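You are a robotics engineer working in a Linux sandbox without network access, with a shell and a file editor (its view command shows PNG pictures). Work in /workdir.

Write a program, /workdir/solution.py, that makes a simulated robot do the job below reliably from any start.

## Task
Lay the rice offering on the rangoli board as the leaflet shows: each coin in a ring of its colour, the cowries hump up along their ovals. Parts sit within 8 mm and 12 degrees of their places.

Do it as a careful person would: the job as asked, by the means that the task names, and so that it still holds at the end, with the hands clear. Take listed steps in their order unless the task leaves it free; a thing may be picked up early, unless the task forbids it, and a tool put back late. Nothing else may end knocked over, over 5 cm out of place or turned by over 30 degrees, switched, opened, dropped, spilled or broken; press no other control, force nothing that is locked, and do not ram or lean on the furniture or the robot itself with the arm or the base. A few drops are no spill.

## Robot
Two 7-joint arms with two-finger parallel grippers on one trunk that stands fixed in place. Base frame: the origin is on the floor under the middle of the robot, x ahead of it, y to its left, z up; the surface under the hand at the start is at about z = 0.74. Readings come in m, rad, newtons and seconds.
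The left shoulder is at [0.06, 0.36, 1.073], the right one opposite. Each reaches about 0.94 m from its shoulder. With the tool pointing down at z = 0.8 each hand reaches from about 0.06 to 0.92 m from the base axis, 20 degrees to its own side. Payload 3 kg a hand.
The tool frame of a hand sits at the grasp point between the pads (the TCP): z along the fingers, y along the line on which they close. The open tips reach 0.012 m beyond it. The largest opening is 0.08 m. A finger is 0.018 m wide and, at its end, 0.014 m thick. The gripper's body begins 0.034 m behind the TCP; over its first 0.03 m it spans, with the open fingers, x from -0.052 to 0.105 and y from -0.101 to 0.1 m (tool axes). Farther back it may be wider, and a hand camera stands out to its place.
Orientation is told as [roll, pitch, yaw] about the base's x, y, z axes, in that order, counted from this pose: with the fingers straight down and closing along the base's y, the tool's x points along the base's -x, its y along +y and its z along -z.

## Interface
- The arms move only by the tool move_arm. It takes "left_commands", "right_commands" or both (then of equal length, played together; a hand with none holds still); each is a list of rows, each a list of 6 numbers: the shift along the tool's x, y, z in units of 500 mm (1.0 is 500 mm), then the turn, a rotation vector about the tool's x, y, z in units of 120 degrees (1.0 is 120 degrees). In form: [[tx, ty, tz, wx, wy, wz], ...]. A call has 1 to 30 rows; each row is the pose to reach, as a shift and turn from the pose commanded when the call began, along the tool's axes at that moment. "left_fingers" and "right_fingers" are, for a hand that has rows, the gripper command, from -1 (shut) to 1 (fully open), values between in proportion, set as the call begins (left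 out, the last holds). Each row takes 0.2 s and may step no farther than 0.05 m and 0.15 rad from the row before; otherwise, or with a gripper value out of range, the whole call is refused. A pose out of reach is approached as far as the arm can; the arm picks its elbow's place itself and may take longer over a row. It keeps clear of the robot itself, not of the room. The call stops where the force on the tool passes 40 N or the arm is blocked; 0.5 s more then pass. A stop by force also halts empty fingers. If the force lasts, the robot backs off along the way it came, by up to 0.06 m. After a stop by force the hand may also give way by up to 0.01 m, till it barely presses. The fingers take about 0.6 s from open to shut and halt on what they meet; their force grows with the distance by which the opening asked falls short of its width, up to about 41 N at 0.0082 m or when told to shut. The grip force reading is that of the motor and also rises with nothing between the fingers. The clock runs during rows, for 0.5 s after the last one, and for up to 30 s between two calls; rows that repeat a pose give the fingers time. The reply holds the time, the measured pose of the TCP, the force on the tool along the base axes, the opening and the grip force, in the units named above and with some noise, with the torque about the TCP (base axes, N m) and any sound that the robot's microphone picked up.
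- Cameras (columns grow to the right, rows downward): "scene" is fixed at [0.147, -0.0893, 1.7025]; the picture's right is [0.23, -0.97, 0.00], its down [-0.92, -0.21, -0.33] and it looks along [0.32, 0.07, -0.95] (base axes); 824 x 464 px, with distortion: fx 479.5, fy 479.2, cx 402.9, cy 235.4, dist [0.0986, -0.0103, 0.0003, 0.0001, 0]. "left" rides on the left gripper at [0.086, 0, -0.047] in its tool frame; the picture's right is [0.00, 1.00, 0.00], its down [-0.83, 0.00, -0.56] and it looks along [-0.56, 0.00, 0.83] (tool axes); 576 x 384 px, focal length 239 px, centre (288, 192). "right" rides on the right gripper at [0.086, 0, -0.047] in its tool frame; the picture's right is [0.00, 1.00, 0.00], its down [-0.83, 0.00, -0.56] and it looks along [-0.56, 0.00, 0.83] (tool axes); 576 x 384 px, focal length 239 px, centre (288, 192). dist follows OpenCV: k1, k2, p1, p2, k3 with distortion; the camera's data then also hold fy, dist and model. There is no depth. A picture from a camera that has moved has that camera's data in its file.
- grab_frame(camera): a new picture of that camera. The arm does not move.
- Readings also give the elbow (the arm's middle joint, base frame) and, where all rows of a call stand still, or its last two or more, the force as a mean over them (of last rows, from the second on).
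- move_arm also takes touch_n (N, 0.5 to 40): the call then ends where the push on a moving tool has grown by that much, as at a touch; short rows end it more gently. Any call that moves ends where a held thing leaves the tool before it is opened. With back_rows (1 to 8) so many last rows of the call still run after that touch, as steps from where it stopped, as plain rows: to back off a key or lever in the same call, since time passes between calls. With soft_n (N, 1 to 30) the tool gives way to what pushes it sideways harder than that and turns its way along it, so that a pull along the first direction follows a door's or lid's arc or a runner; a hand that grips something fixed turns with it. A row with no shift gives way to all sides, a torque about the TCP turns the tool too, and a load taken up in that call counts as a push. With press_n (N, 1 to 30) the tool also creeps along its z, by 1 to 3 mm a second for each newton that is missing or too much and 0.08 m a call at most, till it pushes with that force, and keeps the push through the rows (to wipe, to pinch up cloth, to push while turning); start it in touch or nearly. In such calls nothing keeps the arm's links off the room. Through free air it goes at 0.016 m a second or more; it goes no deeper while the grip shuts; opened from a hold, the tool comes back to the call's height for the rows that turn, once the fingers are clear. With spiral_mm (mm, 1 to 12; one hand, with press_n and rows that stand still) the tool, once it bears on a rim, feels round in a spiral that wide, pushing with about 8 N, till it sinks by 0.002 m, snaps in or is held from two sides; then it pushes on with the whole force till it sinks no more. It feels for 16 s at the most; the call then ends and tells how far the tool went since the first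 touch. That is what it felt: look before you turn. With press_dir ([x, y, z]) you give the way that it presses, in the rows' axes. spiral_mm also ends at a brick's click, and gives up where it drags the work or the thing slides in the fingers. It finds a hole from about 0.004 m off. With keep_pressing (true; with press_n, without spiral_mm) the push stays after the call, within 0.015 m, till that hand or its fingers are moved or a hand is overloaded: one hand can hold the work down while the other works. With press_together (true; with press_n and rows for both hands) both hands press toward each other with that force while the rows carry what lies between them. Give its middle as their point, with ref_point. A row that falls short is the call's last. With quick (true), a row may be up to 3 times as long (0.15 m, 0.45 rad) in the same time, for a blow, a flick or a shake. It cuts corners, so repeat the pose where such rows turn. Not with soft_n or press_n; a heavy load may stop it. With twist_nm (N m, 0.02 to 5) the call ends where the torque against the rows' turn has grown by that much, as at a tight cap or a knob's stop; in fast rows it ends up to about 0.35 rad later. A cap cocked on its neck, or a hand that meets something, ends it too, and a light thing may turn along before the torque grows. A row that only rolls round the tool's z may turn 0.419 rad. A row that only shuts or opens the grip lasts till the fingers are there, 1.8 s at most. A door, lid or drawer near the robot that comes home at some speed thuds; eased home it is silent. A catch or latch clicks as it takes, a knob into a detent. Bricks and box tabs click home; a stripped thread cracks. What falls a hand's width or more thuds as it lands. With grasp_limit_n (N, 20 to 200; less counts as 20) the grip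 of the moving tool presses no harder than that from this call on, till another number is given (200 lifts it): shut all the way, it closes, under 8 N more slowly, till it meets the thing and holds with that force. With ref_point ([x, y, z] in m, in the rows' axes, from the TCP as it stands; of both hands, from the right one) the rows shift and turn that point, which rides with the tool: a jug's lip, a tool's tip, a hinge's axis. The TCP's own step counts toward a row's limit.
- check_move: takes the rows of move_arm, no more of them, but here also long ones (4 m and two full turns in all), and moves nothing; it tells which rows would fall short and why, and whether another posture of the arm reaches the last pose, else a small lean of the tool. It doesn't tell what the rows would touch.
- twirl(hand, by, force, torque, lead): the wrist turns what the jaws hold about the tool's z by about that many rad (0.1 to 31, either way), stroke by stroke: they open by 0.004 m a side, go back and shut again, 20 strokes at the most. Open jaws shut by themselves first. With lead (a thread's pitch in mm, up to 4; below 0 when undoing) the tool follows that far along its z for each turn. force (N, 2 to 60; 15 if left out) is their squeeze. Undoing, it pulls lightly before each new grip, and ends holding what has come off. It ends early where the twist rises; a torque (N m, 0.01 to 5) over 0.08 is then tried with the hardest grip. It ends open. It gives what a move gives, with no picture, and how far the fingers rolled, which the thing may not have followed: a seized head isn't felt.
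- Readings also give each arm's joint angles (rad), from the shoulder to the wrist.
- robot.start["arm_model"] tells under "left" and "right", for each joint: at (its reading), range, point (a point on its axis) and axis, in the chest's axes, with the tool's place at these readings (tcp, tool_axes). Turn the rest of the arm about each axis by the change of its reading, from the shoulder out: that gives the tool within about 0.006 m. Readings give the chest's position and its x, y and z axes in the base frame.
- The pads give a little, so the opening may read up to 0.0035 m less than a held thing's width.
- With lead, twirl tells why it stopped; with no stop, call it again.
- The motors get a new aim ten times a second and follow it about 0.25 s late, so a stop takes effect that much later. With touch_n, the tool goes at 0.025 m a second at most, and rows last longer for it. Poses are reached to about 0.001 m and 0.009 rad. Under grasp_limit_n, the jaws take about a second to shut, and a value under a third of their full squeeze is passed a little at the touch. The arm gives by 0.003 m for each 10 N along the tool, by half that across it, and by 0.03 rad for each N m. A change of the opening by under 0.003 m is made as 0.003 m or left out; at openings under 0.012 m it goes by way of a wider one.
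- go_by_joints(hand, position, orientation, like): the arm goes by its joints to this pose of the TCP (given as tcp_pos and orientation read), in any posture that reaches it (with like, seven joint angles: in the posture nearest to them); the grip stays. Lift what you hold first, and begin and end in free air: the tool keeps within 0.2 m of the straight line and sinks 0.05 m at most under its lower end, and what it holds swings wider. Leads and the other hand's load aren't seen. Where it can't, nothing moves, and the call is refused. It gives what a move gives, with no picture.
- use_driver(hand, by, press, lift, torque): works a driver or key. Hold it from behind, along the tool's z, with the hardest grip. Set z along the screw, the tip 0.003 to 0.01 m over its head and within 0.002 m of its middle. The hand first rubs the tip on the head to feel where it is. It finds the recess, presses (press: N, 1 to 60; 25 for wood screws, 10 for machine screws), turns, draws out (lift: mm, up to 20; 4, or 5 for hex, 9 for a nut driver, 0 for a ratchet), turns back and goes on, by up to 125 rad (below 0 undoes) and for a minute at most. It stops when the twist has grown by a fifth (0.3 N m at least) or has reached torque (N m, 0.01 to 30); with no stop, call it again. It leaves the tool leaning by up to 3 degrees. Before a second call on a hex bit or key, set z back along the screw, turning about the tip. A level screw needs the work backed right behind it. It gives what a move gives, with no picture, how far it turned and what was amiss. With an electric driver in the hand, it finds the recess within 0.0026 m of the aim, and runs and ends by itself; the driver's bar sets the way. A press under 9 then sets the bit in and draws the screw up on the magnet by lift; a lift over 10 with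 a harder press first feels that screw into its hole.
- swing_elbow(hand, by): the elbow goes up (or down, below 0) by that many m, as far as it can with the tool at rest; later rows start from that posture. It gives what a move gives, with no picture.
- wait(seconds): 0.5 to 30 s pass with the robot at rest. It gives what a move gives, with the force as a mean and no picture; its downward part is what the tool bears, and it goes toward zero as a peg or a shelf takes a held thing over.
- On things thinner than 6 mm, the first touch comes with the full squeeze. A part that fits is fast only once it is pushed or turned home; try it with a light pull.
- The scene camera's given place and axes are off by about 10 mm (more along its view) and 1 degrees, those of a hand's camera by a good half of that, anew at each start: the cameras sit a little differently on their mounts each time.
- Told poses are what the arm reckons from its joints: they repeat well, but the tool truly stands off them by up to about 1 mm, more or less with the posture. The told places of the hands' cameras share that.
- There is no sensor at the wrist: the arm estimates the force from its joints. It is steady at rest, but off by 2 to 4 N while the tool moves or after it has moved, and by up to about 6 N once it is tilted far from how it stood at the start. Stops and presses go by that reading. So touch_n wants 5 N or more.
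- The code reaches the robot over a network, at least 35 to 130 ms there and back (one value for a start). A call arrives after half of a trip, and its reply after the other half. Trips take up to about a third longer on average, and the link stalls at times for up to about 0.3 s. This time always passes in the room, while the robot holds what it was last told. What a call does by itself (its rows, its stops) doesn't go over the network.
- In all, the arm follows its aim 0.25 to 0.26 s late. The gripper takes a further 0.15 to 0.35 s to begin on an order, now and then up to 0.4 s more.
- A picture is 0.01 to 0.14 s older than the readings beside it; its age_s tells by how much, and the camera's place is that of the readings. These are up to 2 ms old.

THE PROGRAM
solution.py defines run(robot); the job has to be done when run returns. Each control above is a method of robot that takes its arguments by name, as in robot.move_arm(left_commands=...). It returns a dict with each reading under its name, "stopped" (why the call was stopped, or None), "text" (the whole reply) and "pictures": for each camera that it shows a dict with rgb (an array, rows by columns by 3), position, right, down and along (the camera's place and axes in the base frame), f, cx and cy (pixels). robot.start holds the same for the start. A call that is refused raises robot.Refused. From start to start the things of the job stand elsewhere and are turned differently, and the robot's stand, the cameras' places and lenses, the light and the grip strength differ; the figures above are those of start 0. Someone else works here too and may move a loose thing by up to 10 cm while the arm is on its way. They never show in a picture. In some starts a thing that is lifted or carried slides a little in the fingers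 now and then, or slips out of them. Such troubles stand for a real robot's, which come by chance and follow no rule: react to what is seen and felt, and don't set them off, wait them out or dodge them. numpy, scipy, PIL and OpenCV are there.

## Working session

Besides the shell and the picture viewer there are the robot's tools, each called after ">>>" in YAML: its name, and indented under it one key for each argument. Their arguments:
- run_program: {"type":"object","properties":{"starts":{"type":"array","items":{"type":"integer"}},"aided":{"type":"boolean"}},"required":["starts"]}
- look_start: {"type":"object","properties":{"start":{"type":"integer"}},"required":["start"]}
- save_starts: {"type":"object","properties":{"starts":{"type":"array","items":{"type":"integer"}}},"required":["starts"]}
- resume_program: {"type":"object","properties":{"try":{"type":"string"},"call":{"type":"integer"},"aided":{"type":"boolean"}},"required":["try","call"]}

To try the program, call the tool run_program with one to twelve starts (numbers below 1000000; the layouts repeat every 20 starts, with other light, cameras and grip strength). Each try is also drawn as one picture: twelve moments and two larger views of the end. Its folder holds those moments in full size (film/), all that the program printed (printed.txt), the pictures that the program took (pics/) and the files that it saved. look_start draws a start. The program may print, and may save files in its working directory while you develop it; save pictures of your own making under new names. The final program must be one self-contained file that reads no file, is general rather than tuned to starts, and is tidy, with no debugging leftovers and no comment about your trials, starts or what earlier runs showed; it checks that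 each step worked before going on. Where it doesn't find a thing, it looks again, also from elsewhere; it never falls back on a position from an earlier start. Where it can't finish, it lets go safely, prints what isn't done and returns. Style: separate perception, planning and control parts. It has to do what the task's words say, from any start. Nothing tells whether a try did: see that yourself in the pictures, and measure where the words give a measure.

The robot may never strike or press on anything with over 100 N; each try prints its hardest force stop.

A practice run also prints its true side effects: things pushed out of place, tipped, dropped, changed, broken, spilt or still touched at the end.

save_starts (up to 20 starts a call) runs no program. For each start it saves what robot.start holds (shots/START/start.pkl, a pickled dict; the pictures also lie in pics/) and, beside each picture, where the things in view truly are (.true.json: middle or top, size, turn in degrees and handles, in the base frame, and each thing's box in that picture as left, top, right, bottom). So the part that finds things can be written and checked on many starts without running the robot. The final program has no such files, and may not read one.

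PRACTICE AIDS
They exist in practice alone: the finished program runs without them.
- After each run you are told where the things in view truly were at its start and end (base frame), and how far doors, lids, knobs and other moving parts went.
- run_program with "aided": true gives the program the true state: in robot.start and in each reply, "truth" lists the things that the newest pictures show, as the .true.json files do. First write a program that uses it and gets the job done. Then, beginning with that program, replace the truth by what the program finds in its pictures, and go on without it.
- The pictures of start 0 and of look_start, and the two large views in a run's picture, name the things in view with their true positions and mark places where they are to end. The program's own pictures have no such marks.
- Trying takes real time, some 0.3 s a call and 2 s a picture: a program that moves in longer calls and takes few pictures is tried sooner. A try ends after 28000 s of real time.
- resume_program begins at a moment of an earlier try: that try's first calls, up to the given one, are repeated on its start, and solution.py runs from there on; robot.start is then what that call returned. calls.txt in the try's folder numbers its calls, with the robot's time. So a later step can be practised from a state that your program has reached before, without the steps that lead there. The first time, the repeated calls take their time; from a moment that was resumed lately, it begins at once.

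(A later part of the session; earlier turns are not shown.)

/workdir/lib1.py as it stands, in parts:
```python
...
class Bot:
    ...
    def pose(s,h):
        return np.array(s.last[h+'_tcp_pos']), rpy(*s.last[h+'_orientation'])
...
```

```bash
cd /workdir && cat runs/018_start6/log.txt
```

```text
20 20 35.6>35.4>27.8 39.6>40.0>27.0 32.3>31.9>27.8 39.5>40.0>27.0 33.8>33.9>29.0 34.8>34.8>27.0 38.4>38.9>29.0>>25.8 34.7>34.8>27.0 35.9>36.0>27.8 31.2>31.0>27.8 37.8>38.0>27.8 35.8>36.0>27.8 34.0>33.9>29.0 38.1>38.0>27.8>>24.9
200 20 33.7>33.9>29.0 35.1>34.8>27.3 32.2>32.2>27.3 34.6>34.2>29.3 32.8>32.2>27.3 33.4>33.3>27.3 37.8>37.4>27.3>>24.4 33.5>33.3>27.3 35.4>35.4>27.8 39.8>40.0>27.0 39.7>40.0>27.0 37.5>37.1>27.3 35.9>36.2>27.5 33.5>33.6>28.7>>25.5
20 200 32.4>32.5>27.5 39.7>39.7>27.5 35.6>35.7>27.5 32.0>31.6>27.5 36.6>36.5>27.5 38.0>37.7>27.5 36.5>36.5>27.5>>24.6 39.3>39.7>27.5 31.4>31.6>27.5 35.8>35.7>27.5 35.1>34.5>27.5 31.6>31.6>27.5 36.8>36.5>27.5 38.7>38.6>27.5>>24.6
200 200 36.3>36.5>27.5 33.3>33.6>27.5 38.6>38.6>27.5 35.6>35.7>27.5 35.6>35.7>27.5 37.8>37.7>27.5 32.3>32.5>27.5>>24.6 38.4>38.6>27.5 37.1>36.5>27.5 38.1>37.7>27.5 32.7>32.5>27.5 38.2>38.6>27.5 32.7>32.5>27.5 31.7>31.6>27.5>>24.6
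```

```bash
cd /workdir
cat > ds.py <<'E'
import pickle,glob,json,cv2,numpy as np
KIND={'gold':'gold','silver':'silver','cowrie':'cowrie','stool':'stool','betel':'leaf','cup':'cup','blossom':'blossom','board':'board','shell tray':'tray1','flower tray':'tray2','leaflet':'leaflet'}
def kind(t): return [v for k,v in KIND.items() if k in t['name']][0]
def pic(p):
    c=json.load(open(p+'.json')); c={k:(np.array(v) if isinstance(v,list) else v) for k,v in c.items()}
    c['rgb']=cv2.imread(p+'.png')[:,:,::-1].copy(); return c
def load(d):
    m=pickle.load(open(d+'/meta.pkl','rb'))
    fs=sorted((f[:-4] for f in glob.glob(d+'/pics/*.png') if '/000_' not in f),key=lambda f:int(f.split('/')[-1].split('_')[0]))
    for x,f in zip(m,fs):
        x['file']=f
        for t in x.get('truth') or []: t['kind']=kind(t)
    return m[:len(fs)]
RUNS=sorted(glob.glob('/workdir/runs/01[67]_*'))
def sheet(ims,n,path,scale=1):
    ims=list(ims); ims+=[np.zeros_like(ims[0])]*(-len(ims)%n)
    a=np.vstack([np.hstack(ims[i:i+n]) for i in range(0,len(ims),n)])
    if scale!=1: a=cv2.resize(a,None,fx=scale,fy=scale,interpolation=cv2.INTER_AREA)
    cv2.imwrite(path,a[:,:,::-1] if a.ndim==3 else a)
E
python3 -c "
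from ds import *
ims=[]
for d in RUNS:
    m=load(d)
    ims+=[pic(x['file'])['rgb'][:,90:490] for x in m if x['tag']=='survey']
sheet(ims,6,'v/a.png',0.8)
"
```

```text
(no output)
```

View /workdir/v/a.png

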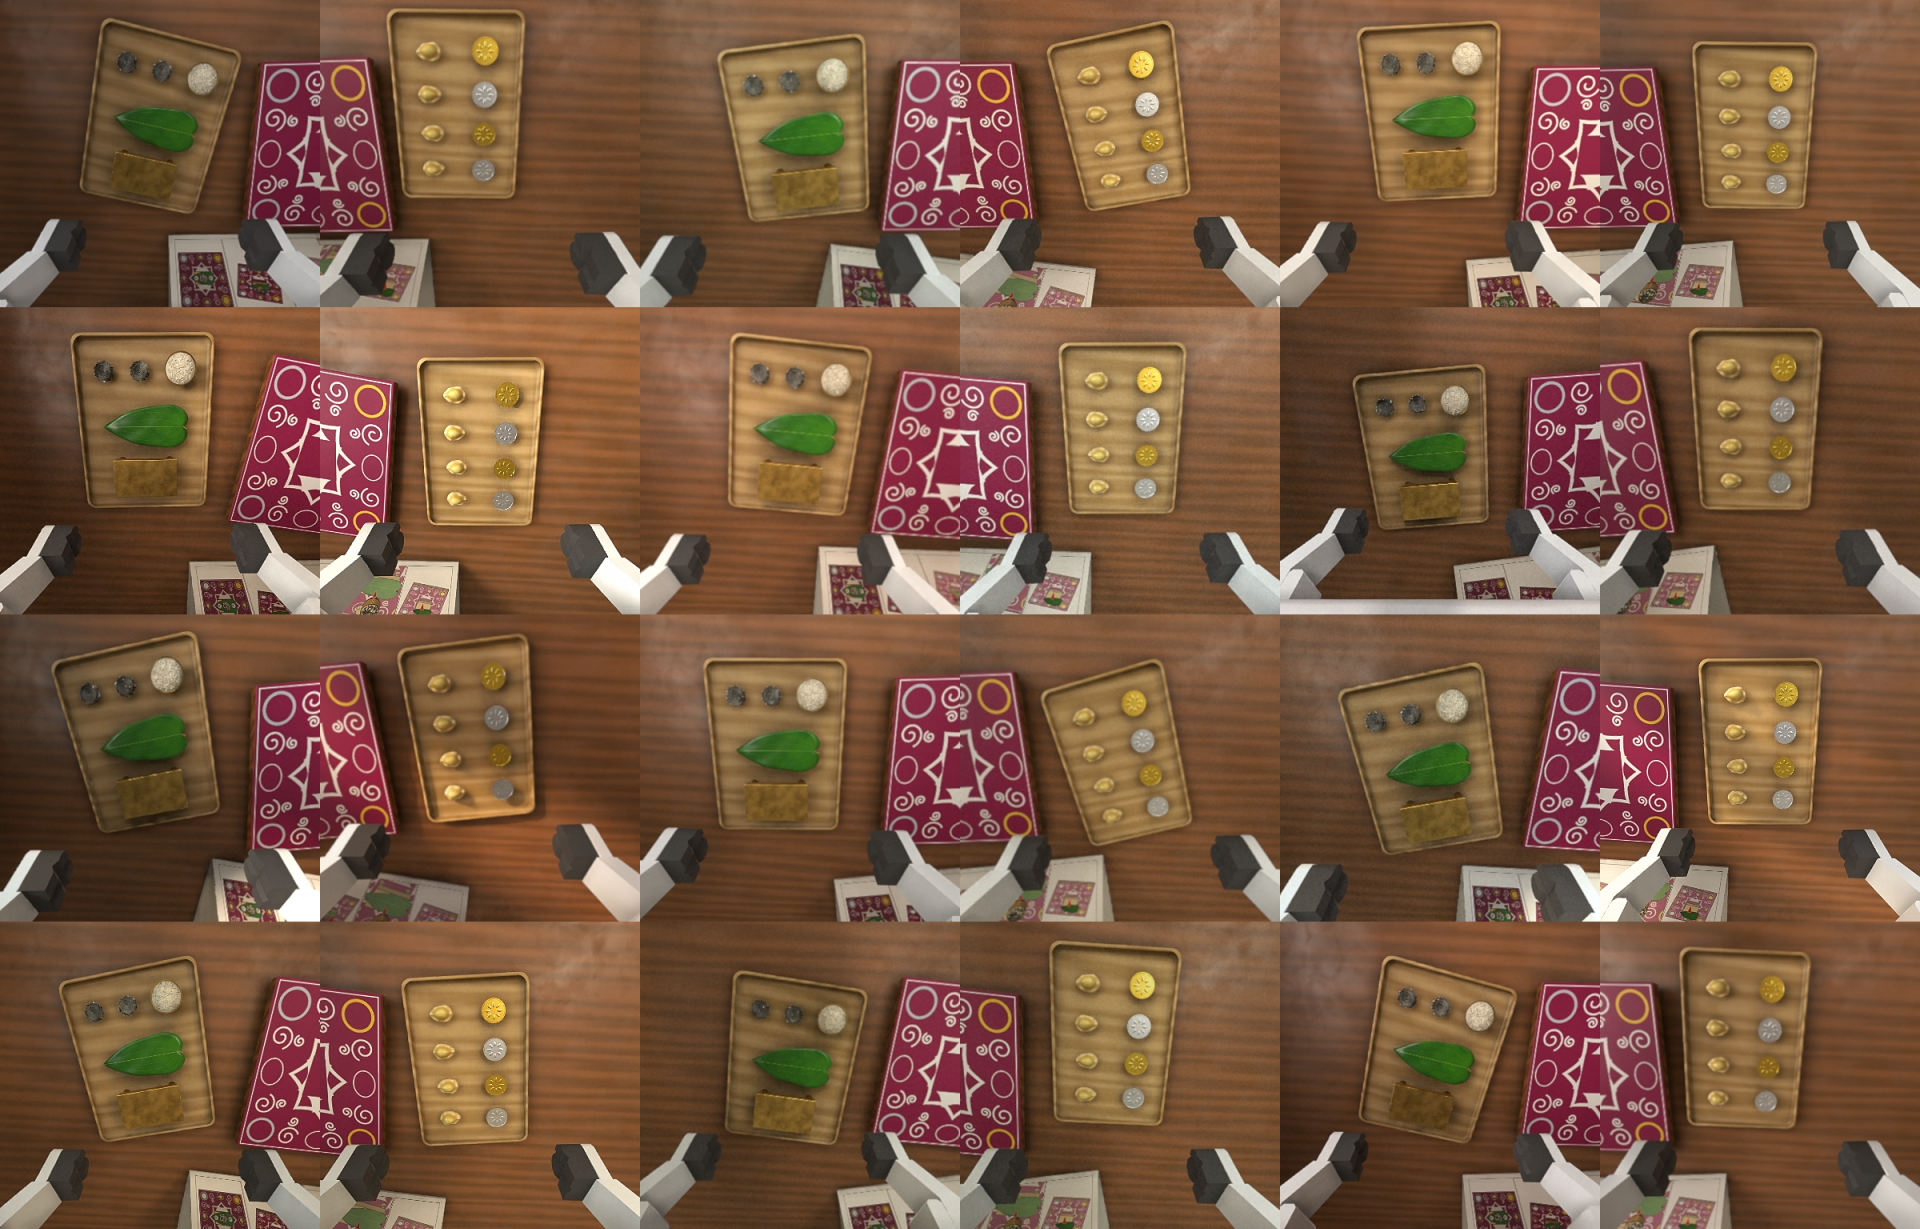

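```bash
cd /workdir && cat > p1.py <<'E'
import cv2
import numpy as np
from scipy.optimize import least_squares
from scipy.spatial.transform import Rotation

MM = 1e-3
def rad(d): return np.radians(d)
def turn2(angle):
    c, s = np.cos(angle), np.sin(angle)
    return np.array([[c, -s], [s, c]])
def wrap(angle, period=2 * np.pi):
    return (angle + period / 2) % period - period / 2
def oval(a, b, n):
    t = np.arange(n) * 2 * np.pi / n
    return np.c_[a * np.cos(t), b * np.sin(t)]
def normals(loop):
    d = np.roll(loop, -1, 0) - np.roll(loop, 1, 0)
    return np.c_[d[:, 1], -d[:, 0]] / np.linalg.norm(d, axis=1, keepdims=True)
def resample(polygon, n):
    closed = np.vstack([polygon, polygon[:1]])
    s = np.r_[0, np.cumsum(np.linalg.norm(np.diff(closed, axis=0), axis=1))]
    t = (np.arange(n) + 0.5) * s[-1] / n
    return np.c_[np.interp(t, s, closed[:, 0]), np.interp(t, s, closed[:, 1])]
def box(a, b): return np.array([[a, b], [-a, b], [-a, -b], [a, -b]])
def posed(points, pose):
    """Points (n, 2 or 3) of a thing's own frame in the base frame; pose is (x, y, z, yaw)."""
    z = points[:, 2] if points.shape[1] == 3 else np.zeros(len(points))
    return np.c_[points[:, :2] @ turn2(pose[3]).T + pose[:2], z + pose[2]]

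class View:
    def __init__(self, picture, gap=0.08, mount=np.zeros(6), white=np.zeros(3)):
        self.picture, self.gap = picture, gap
        self.told_axes = np.array([picture[k] for k in ("right", "down", "along")], float)
        self.lens = np.array([[picture["f"], 0, picture["cx"]], [0, picture["f"], picture["cy"]], [0, 0, 1.0]])
        rgb = cv2.GaussianBlur(np.asarray(picture["rgb"], np.float32), (0, 0), 0.7)
        self.rgb = rgb
        self.set_mount(mount)
    def set_mount(self, mount):
        self.position = np.array(self.picture["position"]) + mount[:3] @ self.told_axes
        self.axes = Rotation.from_rotvec(mount[3:]).as_matrix() @ self.told_axes
    def project(self, points):
        p = (points - self.position) @ (self.lens @ self.axes).T
        return p[..., :2] / np.maximum(p[..., 2:], 1e-3)
    def sample(self, image, pixels):
        p = np.asarray(pixels, np.float32)
        return cv2.remap(image, p[..., 0], p[..., 1], cv2.INTER_LINEAR)
E
cat > t1.py <<'E'
from p1 import *; from ds import *
# mean board pattern: align rectified views by ECC
ref=None; acc=0;n=0
g=(np.arange(560)-279.5)*0.5e-3
for d in RUNS[:8]:
    m=load(d)
    for x in [x for x in m if x['tag']=='cal'][1::3]+[x for x in m if x['tag']=='cal'][0::3]:
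        v=View(pic(x['file'])); B=[t for t in x['truth'] if t['kind']=='board'][0]
        P=posed(np.stack(np.meshgrid(g,-g),-1).reshape(-1,2),np.r_[B['centre'][:2],0.76,rad(B['yaw'])]).reshape(560,560,3)
        im=v.sample(v.rgb,v.project(P))
        G=cv2.GaussianBlur(im[...,1],(0,0),2)
        if ref is None: ref=G
        mask=np.zeros((560,560),np.uint8); mask[25:-25,25:-25]=1
        r=cv2.matchTemplate(G,ref[60:-60,60:-60],cv2.TM_CCOEFF_NORMED); l=np.array(cv2.minMaxLoc(r)[3])-60
        H=np.eye(3,dtype=np.float32); H[:2,2]=l
        try: cc,H=cv2.findTransformECC(ref,G,H,cv2.MOTION_HOMOGRAPHY,(3,100,1e-5),mask,5)
        except Exception as e: continue
        if cc>0.85: acc=acc+cv2.warpPerspective(im,H,(560,560),flags=cv2.WARP_INVERSE_MAP|cv2.INTER_LINEAR); n+=1
print(n); a=acc/n; cv2.imwrite('v/a.png',cv2.resize(a[:,:,::-1]*1.2,None,fx=1.5,fy=1.5))
E
python3 t1.py
```

```text
31[ WARN:0@7.519] global loadsave.cpp:1063 imwrite_ Unsupported depth image for selected encoder is fallbacked to CV_8U.
```

View /workdir/v/a.png

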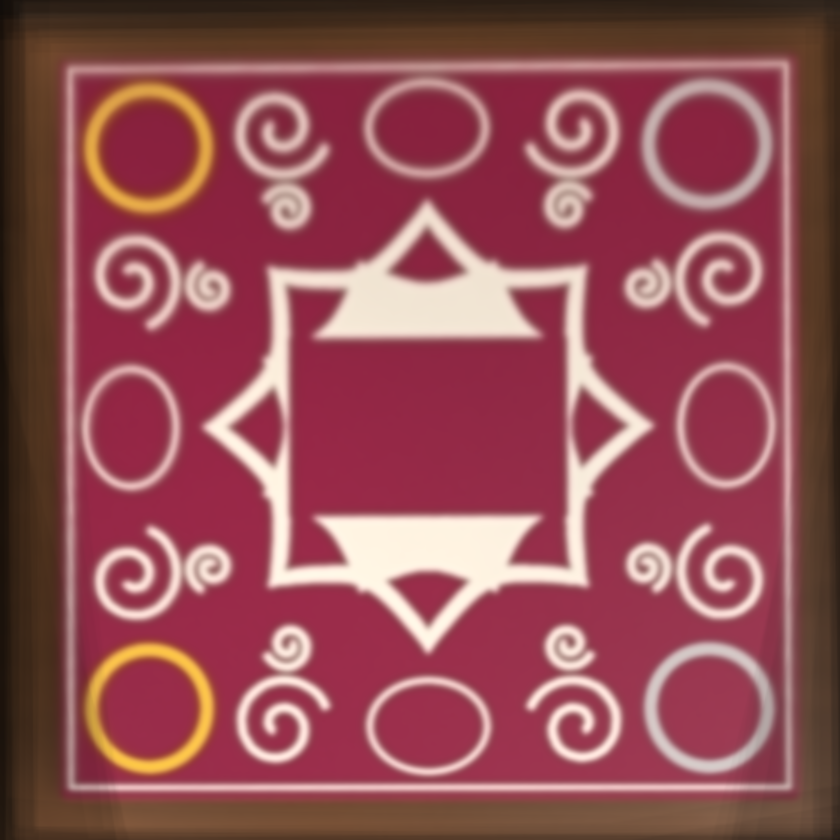

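```bash
cd /workdir && cat > p2.py <<'E'
from p1 import *
BOARD_HALF, BOARD_THICK = 125 * MM, 20 * MM
RING_AT, OVAL_AT = 93.6 * MM, 99.6 * MM
PAR=dict(border=120.2*MM,ring=19.4*MM,a=20*MM,b=15.7*MM)
def board_lines():
    """The painted lines that serve as landmarks, as closed loops in the board's frame."""
    loops = [resample(box(PAR['border'], PAR['border']), 96)]
    for quarter in range(4):
        r = turn2(quarter * np.pi / 2).T
        loops.append((oval(PAR['ring'], PAR['ring'], 20) + RING_AT) @ r)
        loops.append((oval(PAR['a'], PAR['b'], 20) + [0, OVAL_AT]) @ r)
    return loops

def grid(centre, half, step, z):
    g = np.arange(-round(half / step), round(half / step) + 1) * step
    x, y = np.meshgrid(g + centre[0], g + centre[1])
    return np.dstack([x, y, np.full_like(x, z)])

CAM_IN_TOOL = np.array([0.086, 0, -0.047])
CAM_AXES = np.array([[0, 1, 0], [-0.8275, 0, -0.5614], [-0.5614, 0, 0.8275]])
def clear_mask(view, margin):
    """Pixels that the fingers do not cover."""
    mask = np.ones(view.rgb.shape[:2], np.float32)
    tool = view.told_axes.T @ CAM_AXES
    origin = np.array(view.picture["position"]) - tool @ CAM_IN_TOOL
    for side in (-1, 1):
        corners = [[x * (half + margin), side * (view.gap / 2 + y), z]
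                   for half, z, ys in ((9 * MM, 12 * MM + margin, (-margin, 14 * MM + margin)),
                                       (13 * MM, -8 * MM, (-margin, 24 * MM + margin)),
                                       (15 * MM, -36 * MM, (0, 42 * MM + margin)))
                   for x in (-1, 1) for y in ys]
        pixels = view.project(origin + np.array(corners) @ tool.T)
        cv2.fillConvexPoly(mask, cv2.convexHull(pixels.astype(np.int32)), 0)
    return mask

def spot_board(view, z, centre, half, yaws):
    """Rough board pose from one view, by matching its magenta field and lines."""
    step = 2.5 * MM
    log = np.log(view.rgb + 6)
    magenta = np.clip((np.minimum(log[..., 2] - log[..., 1], log[..., 0] - log[..., 1] - 0.5)) * 5, -1, 1)
    ground = grid(centre, half + 0.19, step, z)
    seen = view.sample(magenta * clear_mask(view, 6 * MM), view.project(ground))
    best = (-np.inf, None)
    for yaw in yaws:
        template = np.zeros((153, 153), np.float32)
        def cells(loop): return np.round((loop @ turn2(yaw).T / step + 76) * 16).astype(np.int32)
        cv2.fillConvexPoly(template, cells(box(0.134, 0.134)), -1.0, shift=4)
        cv2.fillConvexPoly(template, cells(box(BOARD_HALF, BOARD_HALF)), 0.35, shift=4)
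        cv2.polylines(template, [cells(loop) for loop in board_lines()], True, -1.0, shift=4)
        _, score, _, (col, row) = cv2.minMaxLoc(cv2.matchTemplate(seen, template, cv2.TM_CCORR))
        score /= np.abs(template).sum()
        if score > best[0]:
            best = (score, np.r_[ground[row + 76, col + 76], yaw])
    return best

def trace_lines(view, pose, reach):
    """Where the painted lines really lie in the picture: model points, their normals, pixels."""
    loops = board_lines()
    points, across = np.vstack(loops), np.vstack([normals(loop) for loop in loops])
    offsets = np.arange(-reach, reach + 1e-9, 0.25 * MM)
    probes = points[:, None] + across[:, None] * offsets[:, None]
    def pixels(p): return view.project(posed(p.reshape(-1, 2), pose)).reshape(*p.shape[:-1], 2)
    green = np.log(view.rgb[..., 1] + 20)
    side = across[:, None] * 3.2 * MM
    ridge = view.sample(green, pixels(probes)) - np.maximum(view.sample(green, pixels(probes + side)),
                                                            view.sample(green, pixels(probes - side)))
    peak = ridge.argmax(1)
    rows = np.arange(len(peak))
    visible = view.sample(clear_mask(view, 6 * MM), pixels(probes)).min(1) > 0.99
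    good = visible & (ridge[rows, peak] > 0.12) & (peak > 0) & (peak < len(offsets) - 1)
    return points[good], across[good], pixels(probes[rows, peak][good])

def on_plane(view, pixels, z):
    rays = np.c_[pixels, np.ones(len(pixels))] @ np.linalg.inv(view.lens @ view.axes).T
    return view.position + rays * ((z - view.position[2]) / rays[:, 2])[:, None]

def line_errors(view, pose, traced):
    points, across, pixels = traced
    local = (on_plane(view, pixels, pose[2])[:, :2] - pose[:2]) @ turn2(pose[3])
    return ((local - points) * across).sum(1) / MM

def fit_board(view, pose, free_z=False):
    for reach in (5 * MM, 3 * MM, 2 * MM):
        traced = trace_lines(view, pose, reach)
        start = pose
        def errors(d): return np.r_[line_errors(view, start + d, traced), d[2] / MM * (0.1 if free_z else 100)]
        pose = start + least_squares(errors, np.zeros(4), loss="cauchy", f_scale=0.7, x_scale=[1e-3, 1e-3, 1e-3, 1e-2]).x
    return pose, np.sum(np.abs(line_errors(view, pose, traced)) < 1)

def calibrate(views, poses, z_known):
    """Camera mount and board pose that together explain several views of the board."""
    traced = [trace_lines(v, p, 2.5 * MM) for v, p in zip(views, poses)]
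    board = np.mean([np.r_[p[:3], poses[0][3] + wrap(p[3] - poses[0][3], np.pi / 2)] for p in poses], 0)
    board[2] = z_known
    mount = np.zeros(6)
    spread = np.r_[[5 * MM] * 3, [rad(0.6)] * 3]
    for _ in range(2):
        def errors(x):
            for v in views: v.set_mount(x[:6])
            pose = np.r_[x[6:8], z_known, x[8]]
            return np.concatenate([line_errors(v, pose, t) for v, t in zip(views, traced)] + [x[:6] / spread])
        fit = least_squares(errors, np.r_[mount, board[[0, 1, 3]]], loss="soft_l1", f_scale=0.5, x_scale=np.r_[spread, 5e-3, 5e-3, 0.01])
        e = errors(fit.x)
        mount, board = fit.x[:6], np.r_[fit.x[6:8], z_known, fit.x[8]]
        traced = [trace_lines(v, board, 2 * MM) for v in views]
    return mount, board, e
E
cat > t2.py <<'E'
from p2 import *; from ds import *; import time
out={}
for d in RUNS:
    m=load(d); t0=time.time(); o=[]
    for h in('right','left'):
        X=[x for x in m if x['tag']=='cal' and x['hand']==h]; V=[View(pic(x['file']),x['gap']) for x in X]
        B=[t for t in X[0]['truth'] if t['kind']=='board'][0]
        s,p=spot_board(V[0],0.76,[0.55,0],0.25,rad(np.arange(-135,-45,3)))
        P=[];sc=[]
        for v in V:
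            s1,q=spot_board(v,0.76,p[:2],0.025,p[3]+rad(np.arange(-4,5,2))); q,n=fit_board(v,q,True); P.append(q); sc.append('%.2f/%d'%(s1,n))
        mount,b,e=calibrate(V,P,0.76); out[d,h]=(mount,b)
        print(d[-7:],h[0],'%.2f'%s,*sc,'mount',np.round(mount[:3]*1e3,1),np.round(np.degrees(mount[3:]),1),'err',np.round((b[:2]-B['centre'][:2])*1e3,1),'%.1f'%(np.degrees(b[3])-B['yaw']),'res %.2f'%np.median(np.abs(e)),len(e))
pickle.dump(out,open('cal.pkl','wb')); print(time.time()-t0)
E
python3 t2.py
```

```text
start22 r 0.53 0.57/249 0.52/234 0.51/222 mount [-1.9 -0.6  0.6] [0.4 0.  0. ] err [ 0.1 -1.6] 0.2 res 0.25 724
start22 l 0.37 0.38/84 0.31/83 0.27/45 mount [-3.9 -0.2 13.1] [-0.2 -0.8  1.1] err [1.5 0.8] 1.8 res 0.30 692
_start6 r 0.37 0.37/124 0.34/54 0.32/26 mount [ 4.6 -3.1 11.4] [ 0.1 -0.  -0.6] err [ 1.  -1.4] -0.7 res 0.29 714
_start6 l 0.63 0.63/252 0.57/235 0.54/205 mount [-0.5  1.5  0.8] [ 0.2 -0.6  0. ] err [1.2 0.8] 0.4 res 0.26 723
start40 r 0.59 0.59/241 0.56/231 0.54/195 mount [ 3.5 -1.2 -2.8] [-0.4 -0.5 -0.2] err [0.2 0. ] 0.5 res 0.25 735
start40 l 0.51 0.51/248 0.48/243 0.44/221 mount [ 1.9 -4.5 -8.7] [ 0.4 -0.5  0.2] err [-0.7  1.1] 1.4 res 0.25 742
start41 r 0.58 0.58/224 0.52/222 0.47/181 mount [-0.3  0.6 -2.1] [-0.1 -0.9 -0.2] err [ 1.2 -0.3] -0.2 res 0.25 743
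start41 l 0.57 0.57/230 0.53/198 0.50/191 mount [1.  3.  3.5] [ 0.3  1.  -0.1] err [-1.2  1.3] -1.1 res 0.25 713
start43 r 0.51 0.51/249 0.50/249 0.46/225 mount [ 8.5 -5.1 -3.5] [-0.2 -0.1  0. ] err [0.6 1.4] -0.1 res 0.25 736
start43 l 0.51 0.55/252 0.51/241 0.50/225 mount [-6.  -4.3 -2.5] [ 0.3 -0.8  1. ] err [-0.2  0.4] 1.5 res 0.25 731
start44 r 0.48 0.48/251 0.42/64 0.39/222 mount [  1.    6.1 -11. ] [-0.1 -0.1 -0.3] err [ 1.4 -1.3] -0.7 res 0.27 715
start44 l 0.44 0.44/233 0.39/235 0.37/146 mount [2.2 2.8 8.2] [-0.6 -0.3 -0.1] err [0.7 0.5] -0.1 res 0.26 715
start48 r 0.34 0.36/231 0.33/56 0.29/47 mount [-1.2 -1.8 11.6] [-0.6 -0.7  0.2] err [0.5 0. ] 1.1 res 0.24 724
start48 l 0.47 0.54/248 0.46/217 0.49/207 mount [2.6 6.2 6.2] [ 0.4 -0.3  0.8] err [-0.5  1.2] 1.5 res 0.25 686
start49 r 0.50 0.50/242 0.47/228 0.43/205 mount [6.3 4.2 5.8] [-0.3  0.4  0.2] err [1.6 0.7] -0.8 res 0.25 708
start49 l 0.46 0.52/245 0.46/233 0.46/209 mount [-7.4  0.6  4.8] [ 0.4 -0.5  0.2] err [-0.7 -0.7] -0.0 res 0.25 706
start52 r 0.28 0.28/55 0.27/65 0.25/51 mount [-118.5   81.2   62.2] [  0.5 -46.   67.2] err [-4.1  4.4] 81.8 res 0.42 177
start52 l 0.53 0.53/237 0.48/222 0.46/190 mount [-5.3  2.  -6.6] [-0.6 -0.1  1. ] err [-1.3 -0.1] 1.0 res 0.25 725
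start53 r 0.57 0.57/251 0.53/244 0.51/200 mount [-1.4 -4.1 -1.4] [-0.2  0.5  0.1] err [0.7 0.3] 0.4 res 0.25 751
start53 l 0.48 0.48/243 0.43/223 0.42/207 mount [0.7 1.9 6.2] [-0.6 -1.1  1.2] err [-0.5 -0.7] 1.9 res 0.25 725
start55 r 0.46 0.46/248 0.42/252 0.40/221 mount [ 3.3  0.9 -8.4] [ 0.2 -0.4 -0.1] err [-0.8 -0.5] 0.7 res 0.25 730
start55 l 0.48 0.48/247 0.43/227 0.43/207 mount [ 5.3 -1.2  4.2] [-0.3 -0.5  0. ] err [0.8 0.9] 0.1 res 0.25 726
start59 r 0.51 0.51/248 0.46/233 0.44/220 mount [-0.7  1.7 -3.9] [ 0.5  0.  -0.1] err [-1.8 -1. ] -0.4 res 0.25 722
start59 l 0.48 0.48/227 0.42/214 0.41/178 mount [-1.9  3.5  5.8] [-0.7 -1.   1. ] err [ 0.9 -0.6] 1.5 res 0.25 710
0.4068002700805664
```

```bash
cd /workdir && python3 - <<'E'
s=open('p2.py').read()
a=s.index("def spot_board"); e=s.index("def trace_lines")
s=s[:a]+'''def spot_board(view, centre, half, heights, yaws):
    """Rough board pose from one view, by matching its magenta field and lines."""
    step, middle = 2.5 * MM, 76
    log = np.log(view.rgb + 6)
    magenta = np.clip(np.minimum(log[..., 2] - log[..., 1] + 0.05, log[..., 0] - log[..., 1] - 0.5) * 5, -1, 1)
    magenta *= clear_mask(view, 6 * MM)
    grounds = [grid(centre, half + middle * step, step, z) for z in heights]
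    seen = [view.sample(magenta, view.project(ground)) for ground in grounds]
    best = (-np.inf, None)
    for yaw in yaws:
        template = np.zeros((2 * middle + 1,) * 2, np.float32)
        def cells(loop): return np.round((loop @ turn2(yaw).T / step + middle) * 16).astype(np.int32)
        cv2.fillConvexPoly(template, cells(box(0.134, 0.134)), -1.0, shift=4)
        cv2.fillConvexPoly(template, cells(box(BOARD_HALF, BOARD_HALF)), 0.35, shift=4)
        cv2.polylines(template, [cells(loop) for loop in board_lines()], True, -1.0, shift=4)
        for ground, image in zip(grounds, seen):
            _, score, _, (col, row) = cv2.minMaxLoc(cv2.matchTemplate(image, template, cv2.TM_CCORR))
            score /= np.abs(template).sum()
            if score > best[0]:
                best = (score, np.r_[ground[row + middle, col + middle], yaw])
    return best

'''+s[e:]
open('p2.py','w').write(s)
E
cat > t2.py <<'E'
from p2 import *; from ds import *; import time
out={}; E=[]
for d in RUNS:
    m=load(d); t0=time.time(); o=[]
    for h in('right','left'):
        X=[x for x in m if x['tag']=='cal' and x['hand']==h]; V=[View(pic(x['file']),x['gap']) for x in X]
        B=[t for t in X[0]['truth'] if t['kind']=='board'][0]
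        H=0.76+np.arange(-18,19,6)*MM
        s,p=spot_board(V[0],[0.55,0],0.25,H,rad(np.arange(-135,-45,3)))
        P=[];sc=[]
        for v in V:
            s1,q=spot_board(v,p[:2],0.035,H,p[3]+rad(np.arange(-4,5,2))); q,n=fit_board(v,q,True); P.append(q); sc.append('%.2f/%d'%(s1,n))
        mount,b,e=calibrate(V,P,0.76)
        for x in [x for x in m if x['tag']=='survey' and x['hand']==h]:
            v=View(pic(x['file']),x['gap'],mount); s1,q=spot_board(v,b[:2],0.012,[0.76],b[3]+rad(np.arange(-2,3,1))); q,n=fit_board(v,q); sc.append(n)
            V.append(v); P=[b,b,b,q]
            mount,b,e=calibrate(V,P,0.76)
        out[d,h]=(mount,b)
        E.append(np.r_[(b[:2]-B['centre'][:2])*1e3,np.degrees(b[3])-B['yaw']])
        print(d[-2:],h[0],'%.2f'%s,*sc,np.round(mount[:3]*1e3),np.round(np.degrees(mount[3:]),1),'err',np.round(E[-1],1))
pickle.dump(out,open('cal.pkl','wb')); print(time.time()-t0,np.std(E,0))
E
python3 t2.py
```

```text
22 r 0.53 0.57/249 0.52/234 0.51/222 129 [-2. -0.  0.] [ 0.4 -0.  -0.4] err [ 0.  -1.7 -0.1]
22 l 0.51 0.58/251 0.50/229 0.50/209 75 [-0. -0. 13.] [-0.2  0.3 -0.2] err [1.4 0.7 0.2]
t6 r 0.57 0.57/248 0.49/219 0.48/211 142 [ 3. -3. 11.] [ 0.1 -0.3 -0.3] err [ 0.9 -1.4 -0.3]
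t6 l 0.64 0.64/252 0.58/235 0.55/205 97 [1. 2. 1.] [ 0.2 -0.1 -0.5] err [ 1.1  0.8 -0.2]
40 r 0.60 0.60/241 0.57/231 0.54/195 149 [ 3. -1. -3.] [-0.4 -0.5 -0.2] err [ 0.1 -0.   0.4]
40 l 0.58 0.58/253 0.56/243 0.51/220 103 [ 4. -4. -9.] [ 0.4  0.2 -0.6] err [-0.8  1.1  0.4]
41 r 0.58 0.58/224 0.53/222 0.48/181 149 [-0.  1. -2.] [-0.2 -0.9 -0.6] err [ 1.1 -0.3 -0.6]
41 l 0.58 0.58/230 0.53/198 0.50/191 126 [1. 3. 3.] [0.3 0.8 0.5] err [-1.3  1.4 -0.5]
43 r 0.52 0.52/249 0.51/249 0.47/225 172 [ 8. -5. -4.] [-0.2 -0.3  0.3] err [0.5 1.4 0.2]
43 l 0.51 0.55/252 0.52/241 0.50/225 92 [-3. -4. -3.] [ 0.3 -0.   0. ] err [-0.2  0.4  0.3]
44 r 0.58 0.58/250 0.56/242 0.55/228 123 [ -1.   6. -11.] [-0.2 -0.5  0.2] err [ 1.4 -1.3 -0.1]
44 l 0.55 0.55/232 0.50/233 0.47/177 89 [3. 3. 8.] [-0.7 -0.1  0.1] err [ 0.6  0.6 -0. ]
48 r 0.50 0.58/234 0.54/211 0.44/183 115 [-1. -2. 11.] [-0.6 -0.6 -0.3] err [ 0.5 -0.1  0.5]
48 l 0.48 0.55/248 0.48/217 0.50/207 79 [5. 6. 6.] [ 0.4  0.4 -0.1] err [-0.5  1.2  0.3]
49 r 0.52 0.53/243 0.47/227 0.43/204 124 [5. 4. 6.] [-0.3  0.   0.5] err [ 1.5  0.7 -0.4]
49 l 0.47 0.52/245 0.46/233 0.46/209 136 [-6.  1.  5.] [ 0.3 -0.2 -0.2] err [-0.7 -0.7 -0.4]
52 r 0.55 0.55/248 0.47/229 0.44/201 141 [-0. -6. 17.] [-0.3 -0.1  0.1] err [0.3 1.  0.1]
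52 l 0.57 0.57/235 0.53/218 0.50/190 98 [-2.  2. -7.] [-0.6  0.7  0.1] err [-1.4 -0.1 -0.1]
53 r 0.58 0.58/251 0.54/244 0.51/200 145 [-2. -4. -2.] [-0.2  0.5 -0.1] err [0.6 0.2 0.2]
53 l 0.57 0.57/242 0.54/219 0.51/201 83 [4. 2. 6.] [-0.6 -0.1 -0.1] err [-0.5 -0.7  0.2]
55 r 0.53 0.53/248 0.51/250 0.47/224 141 [ 4.  1. -9.] [ 0.1 -0.3 -0.3] err [-0.8 -0.5  0.4]
55 l 0.57 0.57/244 0.53/224 0.50/208 113 [ 5. -1.  4.] [-0.3 -0.6  0.4] err [0.7 1.  0.5]
59 r 0.54 0.56/246 0.53/236 0.51/216 121 [-2.  2. -4.] [ 0.5 -0.4  0.5] err [-1.8 -1.   0.4]
59 l 0.53 0.53/230 0.46/214 0.46/181 88 [1. 4. 6.] [-0.7 -0.3  0.3] err [ 0.8 -0.6  0.5]
1.1516520977020264 [0.92809588 0.90200593 0.34051653]
```

```bash
cd /workdir
cat >> ds.py <<'E'
def samples(tags,kinds=None,runs=None):
    """(meta, view, truth thing, true pose in the arm's frame) for the thing that the picture is about"""
    from p2 import View,rad
    cal=pickle.load(open('/workdir/cal.pkl','rb'))
    for d in runs or RUNS:
        m=load(d); B0=[t for t in m[0]['truth'] if t['kind']=='board'][0]
        for x in m:
            if x['tag'] not in tags: continue
            k=KIND.get(x.get('name'))
            if kinds and k not in kinds: continue
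            mount,b=cal[d,x['hand']]; off=b[:2]-B0['centre'][:2]; x['off']=off; x['run']=d; x['board']=b
            v=View(pic(x['file']),x['gap'],mount)
            T=[t for t in x['truth'] if t['kind']==k]
            if k is None: yield x,v,None,None; continue
            if not T: continue
            aim=x['tcp'][:2]-(0.05*x['R'][:2,0]*-1 if x['tag']=='lookA' and k not in('leaf','stool') else 0)
            t=min(T,key=lambda t:np.linalg.norm(t['centre'][:2]-aim))
            if np.linalg.norm(t['centre'][:2]-aim)>0.035 or t['foot_top_z'][0]<0.7: continue
            yield x,v,t,np.r_[t['centre'][:2]+off,t['foot_top_z'][0],rad(t['yaw'])]
E
cat > t3.py <<'E'
from p2 import *; from ds import *
def crop(v,pose,z,half,n):
    g=(np.arange(n)-(n-1)/2)*2*half/n
    P=posed(np.stack(np.meshgrid(g,-g),-1).reshape(-1,2),pose+[0,0,z,0]).reshape(n,n,3)
    return v.sample(v.rgb,v.project(P))
ims=[]
for k,z,half,tag,flt in (('cowrie',.005,.025,'lookA',0),('cowrie',.005,.025,'lookA',1),('blossom',.008,.025,'lookA',None),('cup',.022,.03,'lookA',None),('leaf',.009,.075,'lookA',None),('stool',.03,.075,'lookA',None)):
    A=[]
    for x,v,t,p in samples([tag],[k]):
        if t['tilt']>2 or abs(p[2]-(0.75 if k=='leaf' else 0.745))>.001: continue
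        if flt is not None and ((t['yaw']>0)!=flt or abs(x['R'][0,0])>0.5): continue
        c=crop(v,p,z,half,300); A.append(c/c.mean()*120)
    print(k,len(A)); ims.append(np.clip(np.mean(A,0),0,255).astype(np.uint8))
for k,tag in (('cowrie','lookB'),('cowrie','after'),('cup','lookB'),('blossom','lookB'),('stool','lookB'),('leaf','after')):
    x,v,t,p=list(samples([tag],[k],RUNS[:2]))[1]
    c=v.project(p[:3]+[0,0,.008]); h=60 if k not in('stool','leaf') else 130
    ims.append(cv2.resize(cv2.getRectSubPix(v.picture['rgb'],(2*h,2*h),tuple(map(float,c))),(300,300),interpolation=cv2.INTER_CUBIC))
sheet(ims,6,'v/a.png')
E
python3 t3.py
```

```text
cowrie 26
cowrie 11
blossom 26
cup 11
leaf 12
stool 13
```

View /workdir/v/a.png

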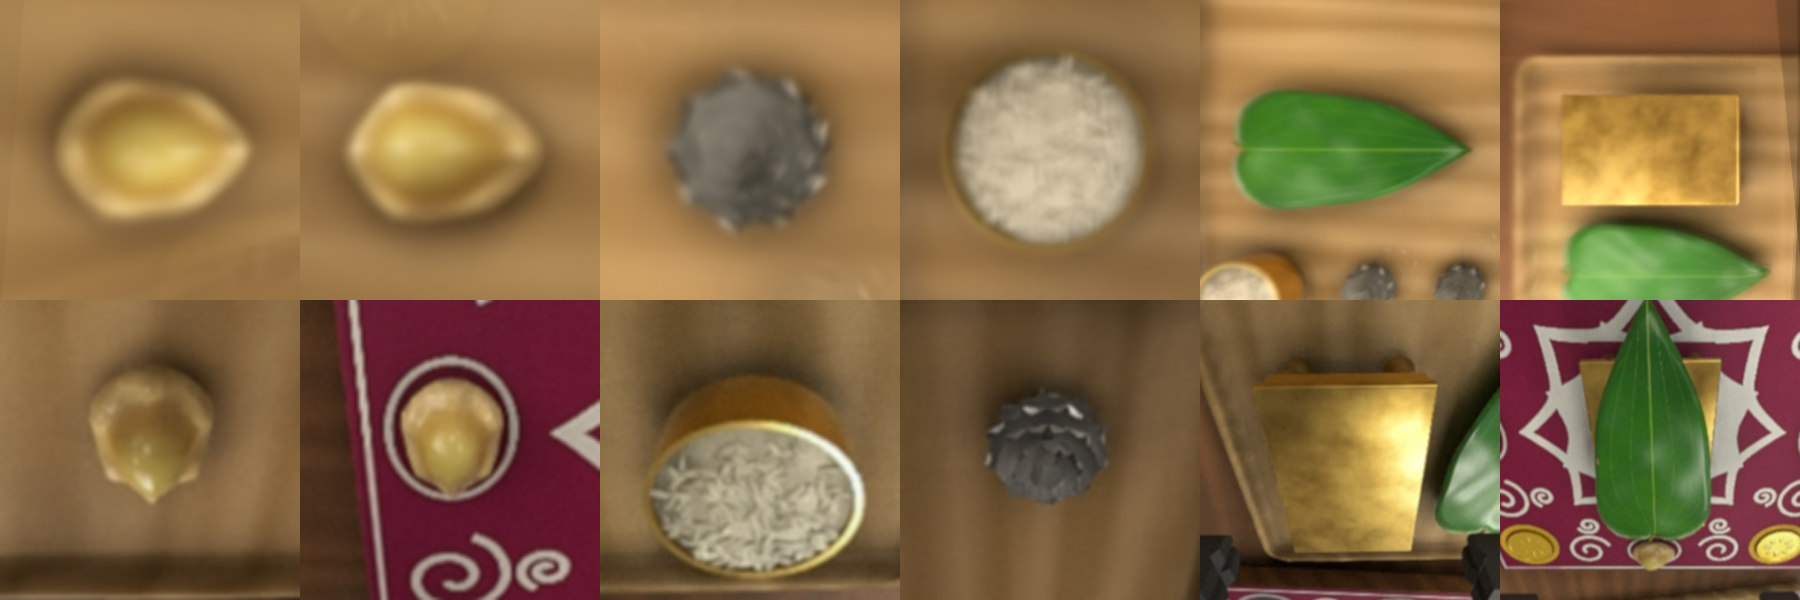

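```bash
cd /workdir && cat > t4.py <<'E'
from p2 import *; from ds import *
import matplotlib; matplotlib.use('Agg'); import matplotlib.pyplot as plt
cal=pickle.load(open('cal.pkl','rb')); WH={}
patch=np.array([[x,s*y] for x in(-18,-9,0,9,18) for y in(34,38,42) for s in(-1,1)])*MM
for d in RUNS:
    for h in('left','right'):
        w=[]
        for x in load(d):
            if x['tag']=='cal' and x['hand']==h:
                v=View(pic(x['file']),x['gap'],cal[d,h][0]); w.append(np.median(v.sample(v.rgb,v.project(posed(patch,cal[d,h][1]))[None])[0],0))
        WH[d,h]=np.median(w,0)
print([tuple(map(int,w)) for w in WH.values()])
pickle.dump(WH,open('white.pkl','wb'))
S={}
IN={'gold':(.003,.012,.012),'silver':(.003,.012,.012),'cowrie':(.010,.009,.006),'blossom':(.011,.008,.008),'cup':(.024,.013,.013),'leaf':(.009,.03,.015),'stool':(.03,.038,.022)}
for x,v,_,_ in [(x,v,0,0) for x,v,t,p in samples(['lookA','lookB','after','survey','lost','final'])]:
    L=np.log((v.rgb+6)/(WH[x['run'],x['hand']]+6)); F=np.dstack([L[...,0]-L[...,1],L[...,1]-L[...,2],L.mean(2)]).astype(np.float32); cm=clear_mask(v,.004)
    def add(k,P):
        px=v.project(P)[None]
        if v.sample(cm,px).min()>.99: S.setdefault(k,[]).append(np.median(v.sample(F,px)[0],0))
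    stack=any(t['kind']=='leaf' and t['foot_top_z'][0]>.77 for t in x['truth'])
    for t in x['truth']:
        k=t['kind']; p=np.r_[t['centre'][:2]+x['off'],t['foot_top_z'][0],rad(t['yaw'])]
        if np.linalg.norm(p[:2]-v.position[:2])>1.1*(v.position[2]-p[2]) or t['tilt']>3: continue
        if k in IN and not (stack and k in('stool','leaf')):
            z,a,b=IN[k]; add(k,posed(np.c_[np.vstack([oval(a,b,12),oval(a/2,b/2,6)]),np.full(18,z)],p))
        if k=='tray1': add('tray',posed(np.c_[oval(.003,.08,12),np.full(12,.005)],p))
        if k=='board':
            add('white',posed(patch,p+[0,0,.02,0])); add('magenta',posed(oval(.003,.003,8)+[.06,.0],p+[0,0,.02,0])); add('table',posed(oval(.05,.01,8)+[0,-.16],p))
fig,ax=plt.subplots(1,2,figsize=(14,6))
for k,a in S.items():
    a=np.array(a); ax[0].scatter(a[:,0],a[:,1],s=4,label=k); ax[1].scatter(a[:,2],a[:,1],s=4)
    print(k,len(a),*[np.round(np.percentile(a[:,i],[1,50,99]),2) for i in range(3)])
ax[0].legend(markerscale=4); plt.tight_layout(); plt.savefig('v/a.png',dpi=90)
E
python3 t4.py
```

```text
Traceback (most recent call last):
  File "/workdir/t4.py", line 2, in <module>
    import matplotlib; matplotlib.use('Agg'); import matplotlib.pyplot as plt
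    ^^^^^^^^^^^^^^^^^
ModuleNotFoundError: No module named 'matplotlib'
```

```bash
cd /workdir && sed -i '/matplotlib/d; /^fig,ax/d; /^ax\[0\]/d; s/; ax\[0\].scatter.*$//' t4.py && python3 t4.py
```

```text
[(180, 170, 156), (190, 182, 175), (197, 186, 167), (215, 213, 198), (196, 188, 174), (226, 210, 190), (235, 224, 205), (254, 246, 228), (230, 229, 216), (222, 204, 187), (165, 156, 143), (176, 169, 160), (178, 160, 143), (192, 180, 167), (204, 196, 178), (214, 204, 189), (228, 216, 202), (203, 200, 191), (225, 211, 186), (219, 207, 184), (187, 183, 166), (201, 194, 176), (212, 200, 187), (231, 217, 206)]
white 182 [-0.01  0.    0.08] [-0.01  0.    0.34] [-0.74 -0.09  0.13]
magenta 196 [-0.45  0.92  1.21] [-0.62 -0.4   0.56] [-1.49 -1.11 -0.48]
blossom 267 [-0.01  0.01  0.06] [0.03 0.06 0.1 ] [-1.36 -0.96 -0.7 ]
stool 66 [0.07 0.23 0.3 ] [0.13 0.68 0.73] [-1.41 -0.95 -0.47]
leaf 92 [-0.72 -0.61  0.29] [0.22 0.94 1.28] [-1.57 -1.23 -0.6 ]
cup 134 [0.02 0.03 0.07] [0.09 0.11 0.13] [-0.4  -0.22 -0.02]
gold 357 [-0.05  0.2   0.26] [0.04 1.04 1.13] [-1.03 -0.7   0.16]
silver 336 [-0.06  0.    0.07] [-0.08  0.01  0.05] [-0.61 -0.26  0.21]
cowrie 1054 [0.07 0.14 0.19] [0.46 0.54 0.63] [-0.72 -0.38 -0.02]
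tray 147 [0.19 0.21 0.24] [0.35 0.42 0.46] [-0.75 -0.51 -0.34]
table 151 [0.18 0.3  0.39] [0.11 0.25 0.41] [-1.11 -0.8  -0.37]
```

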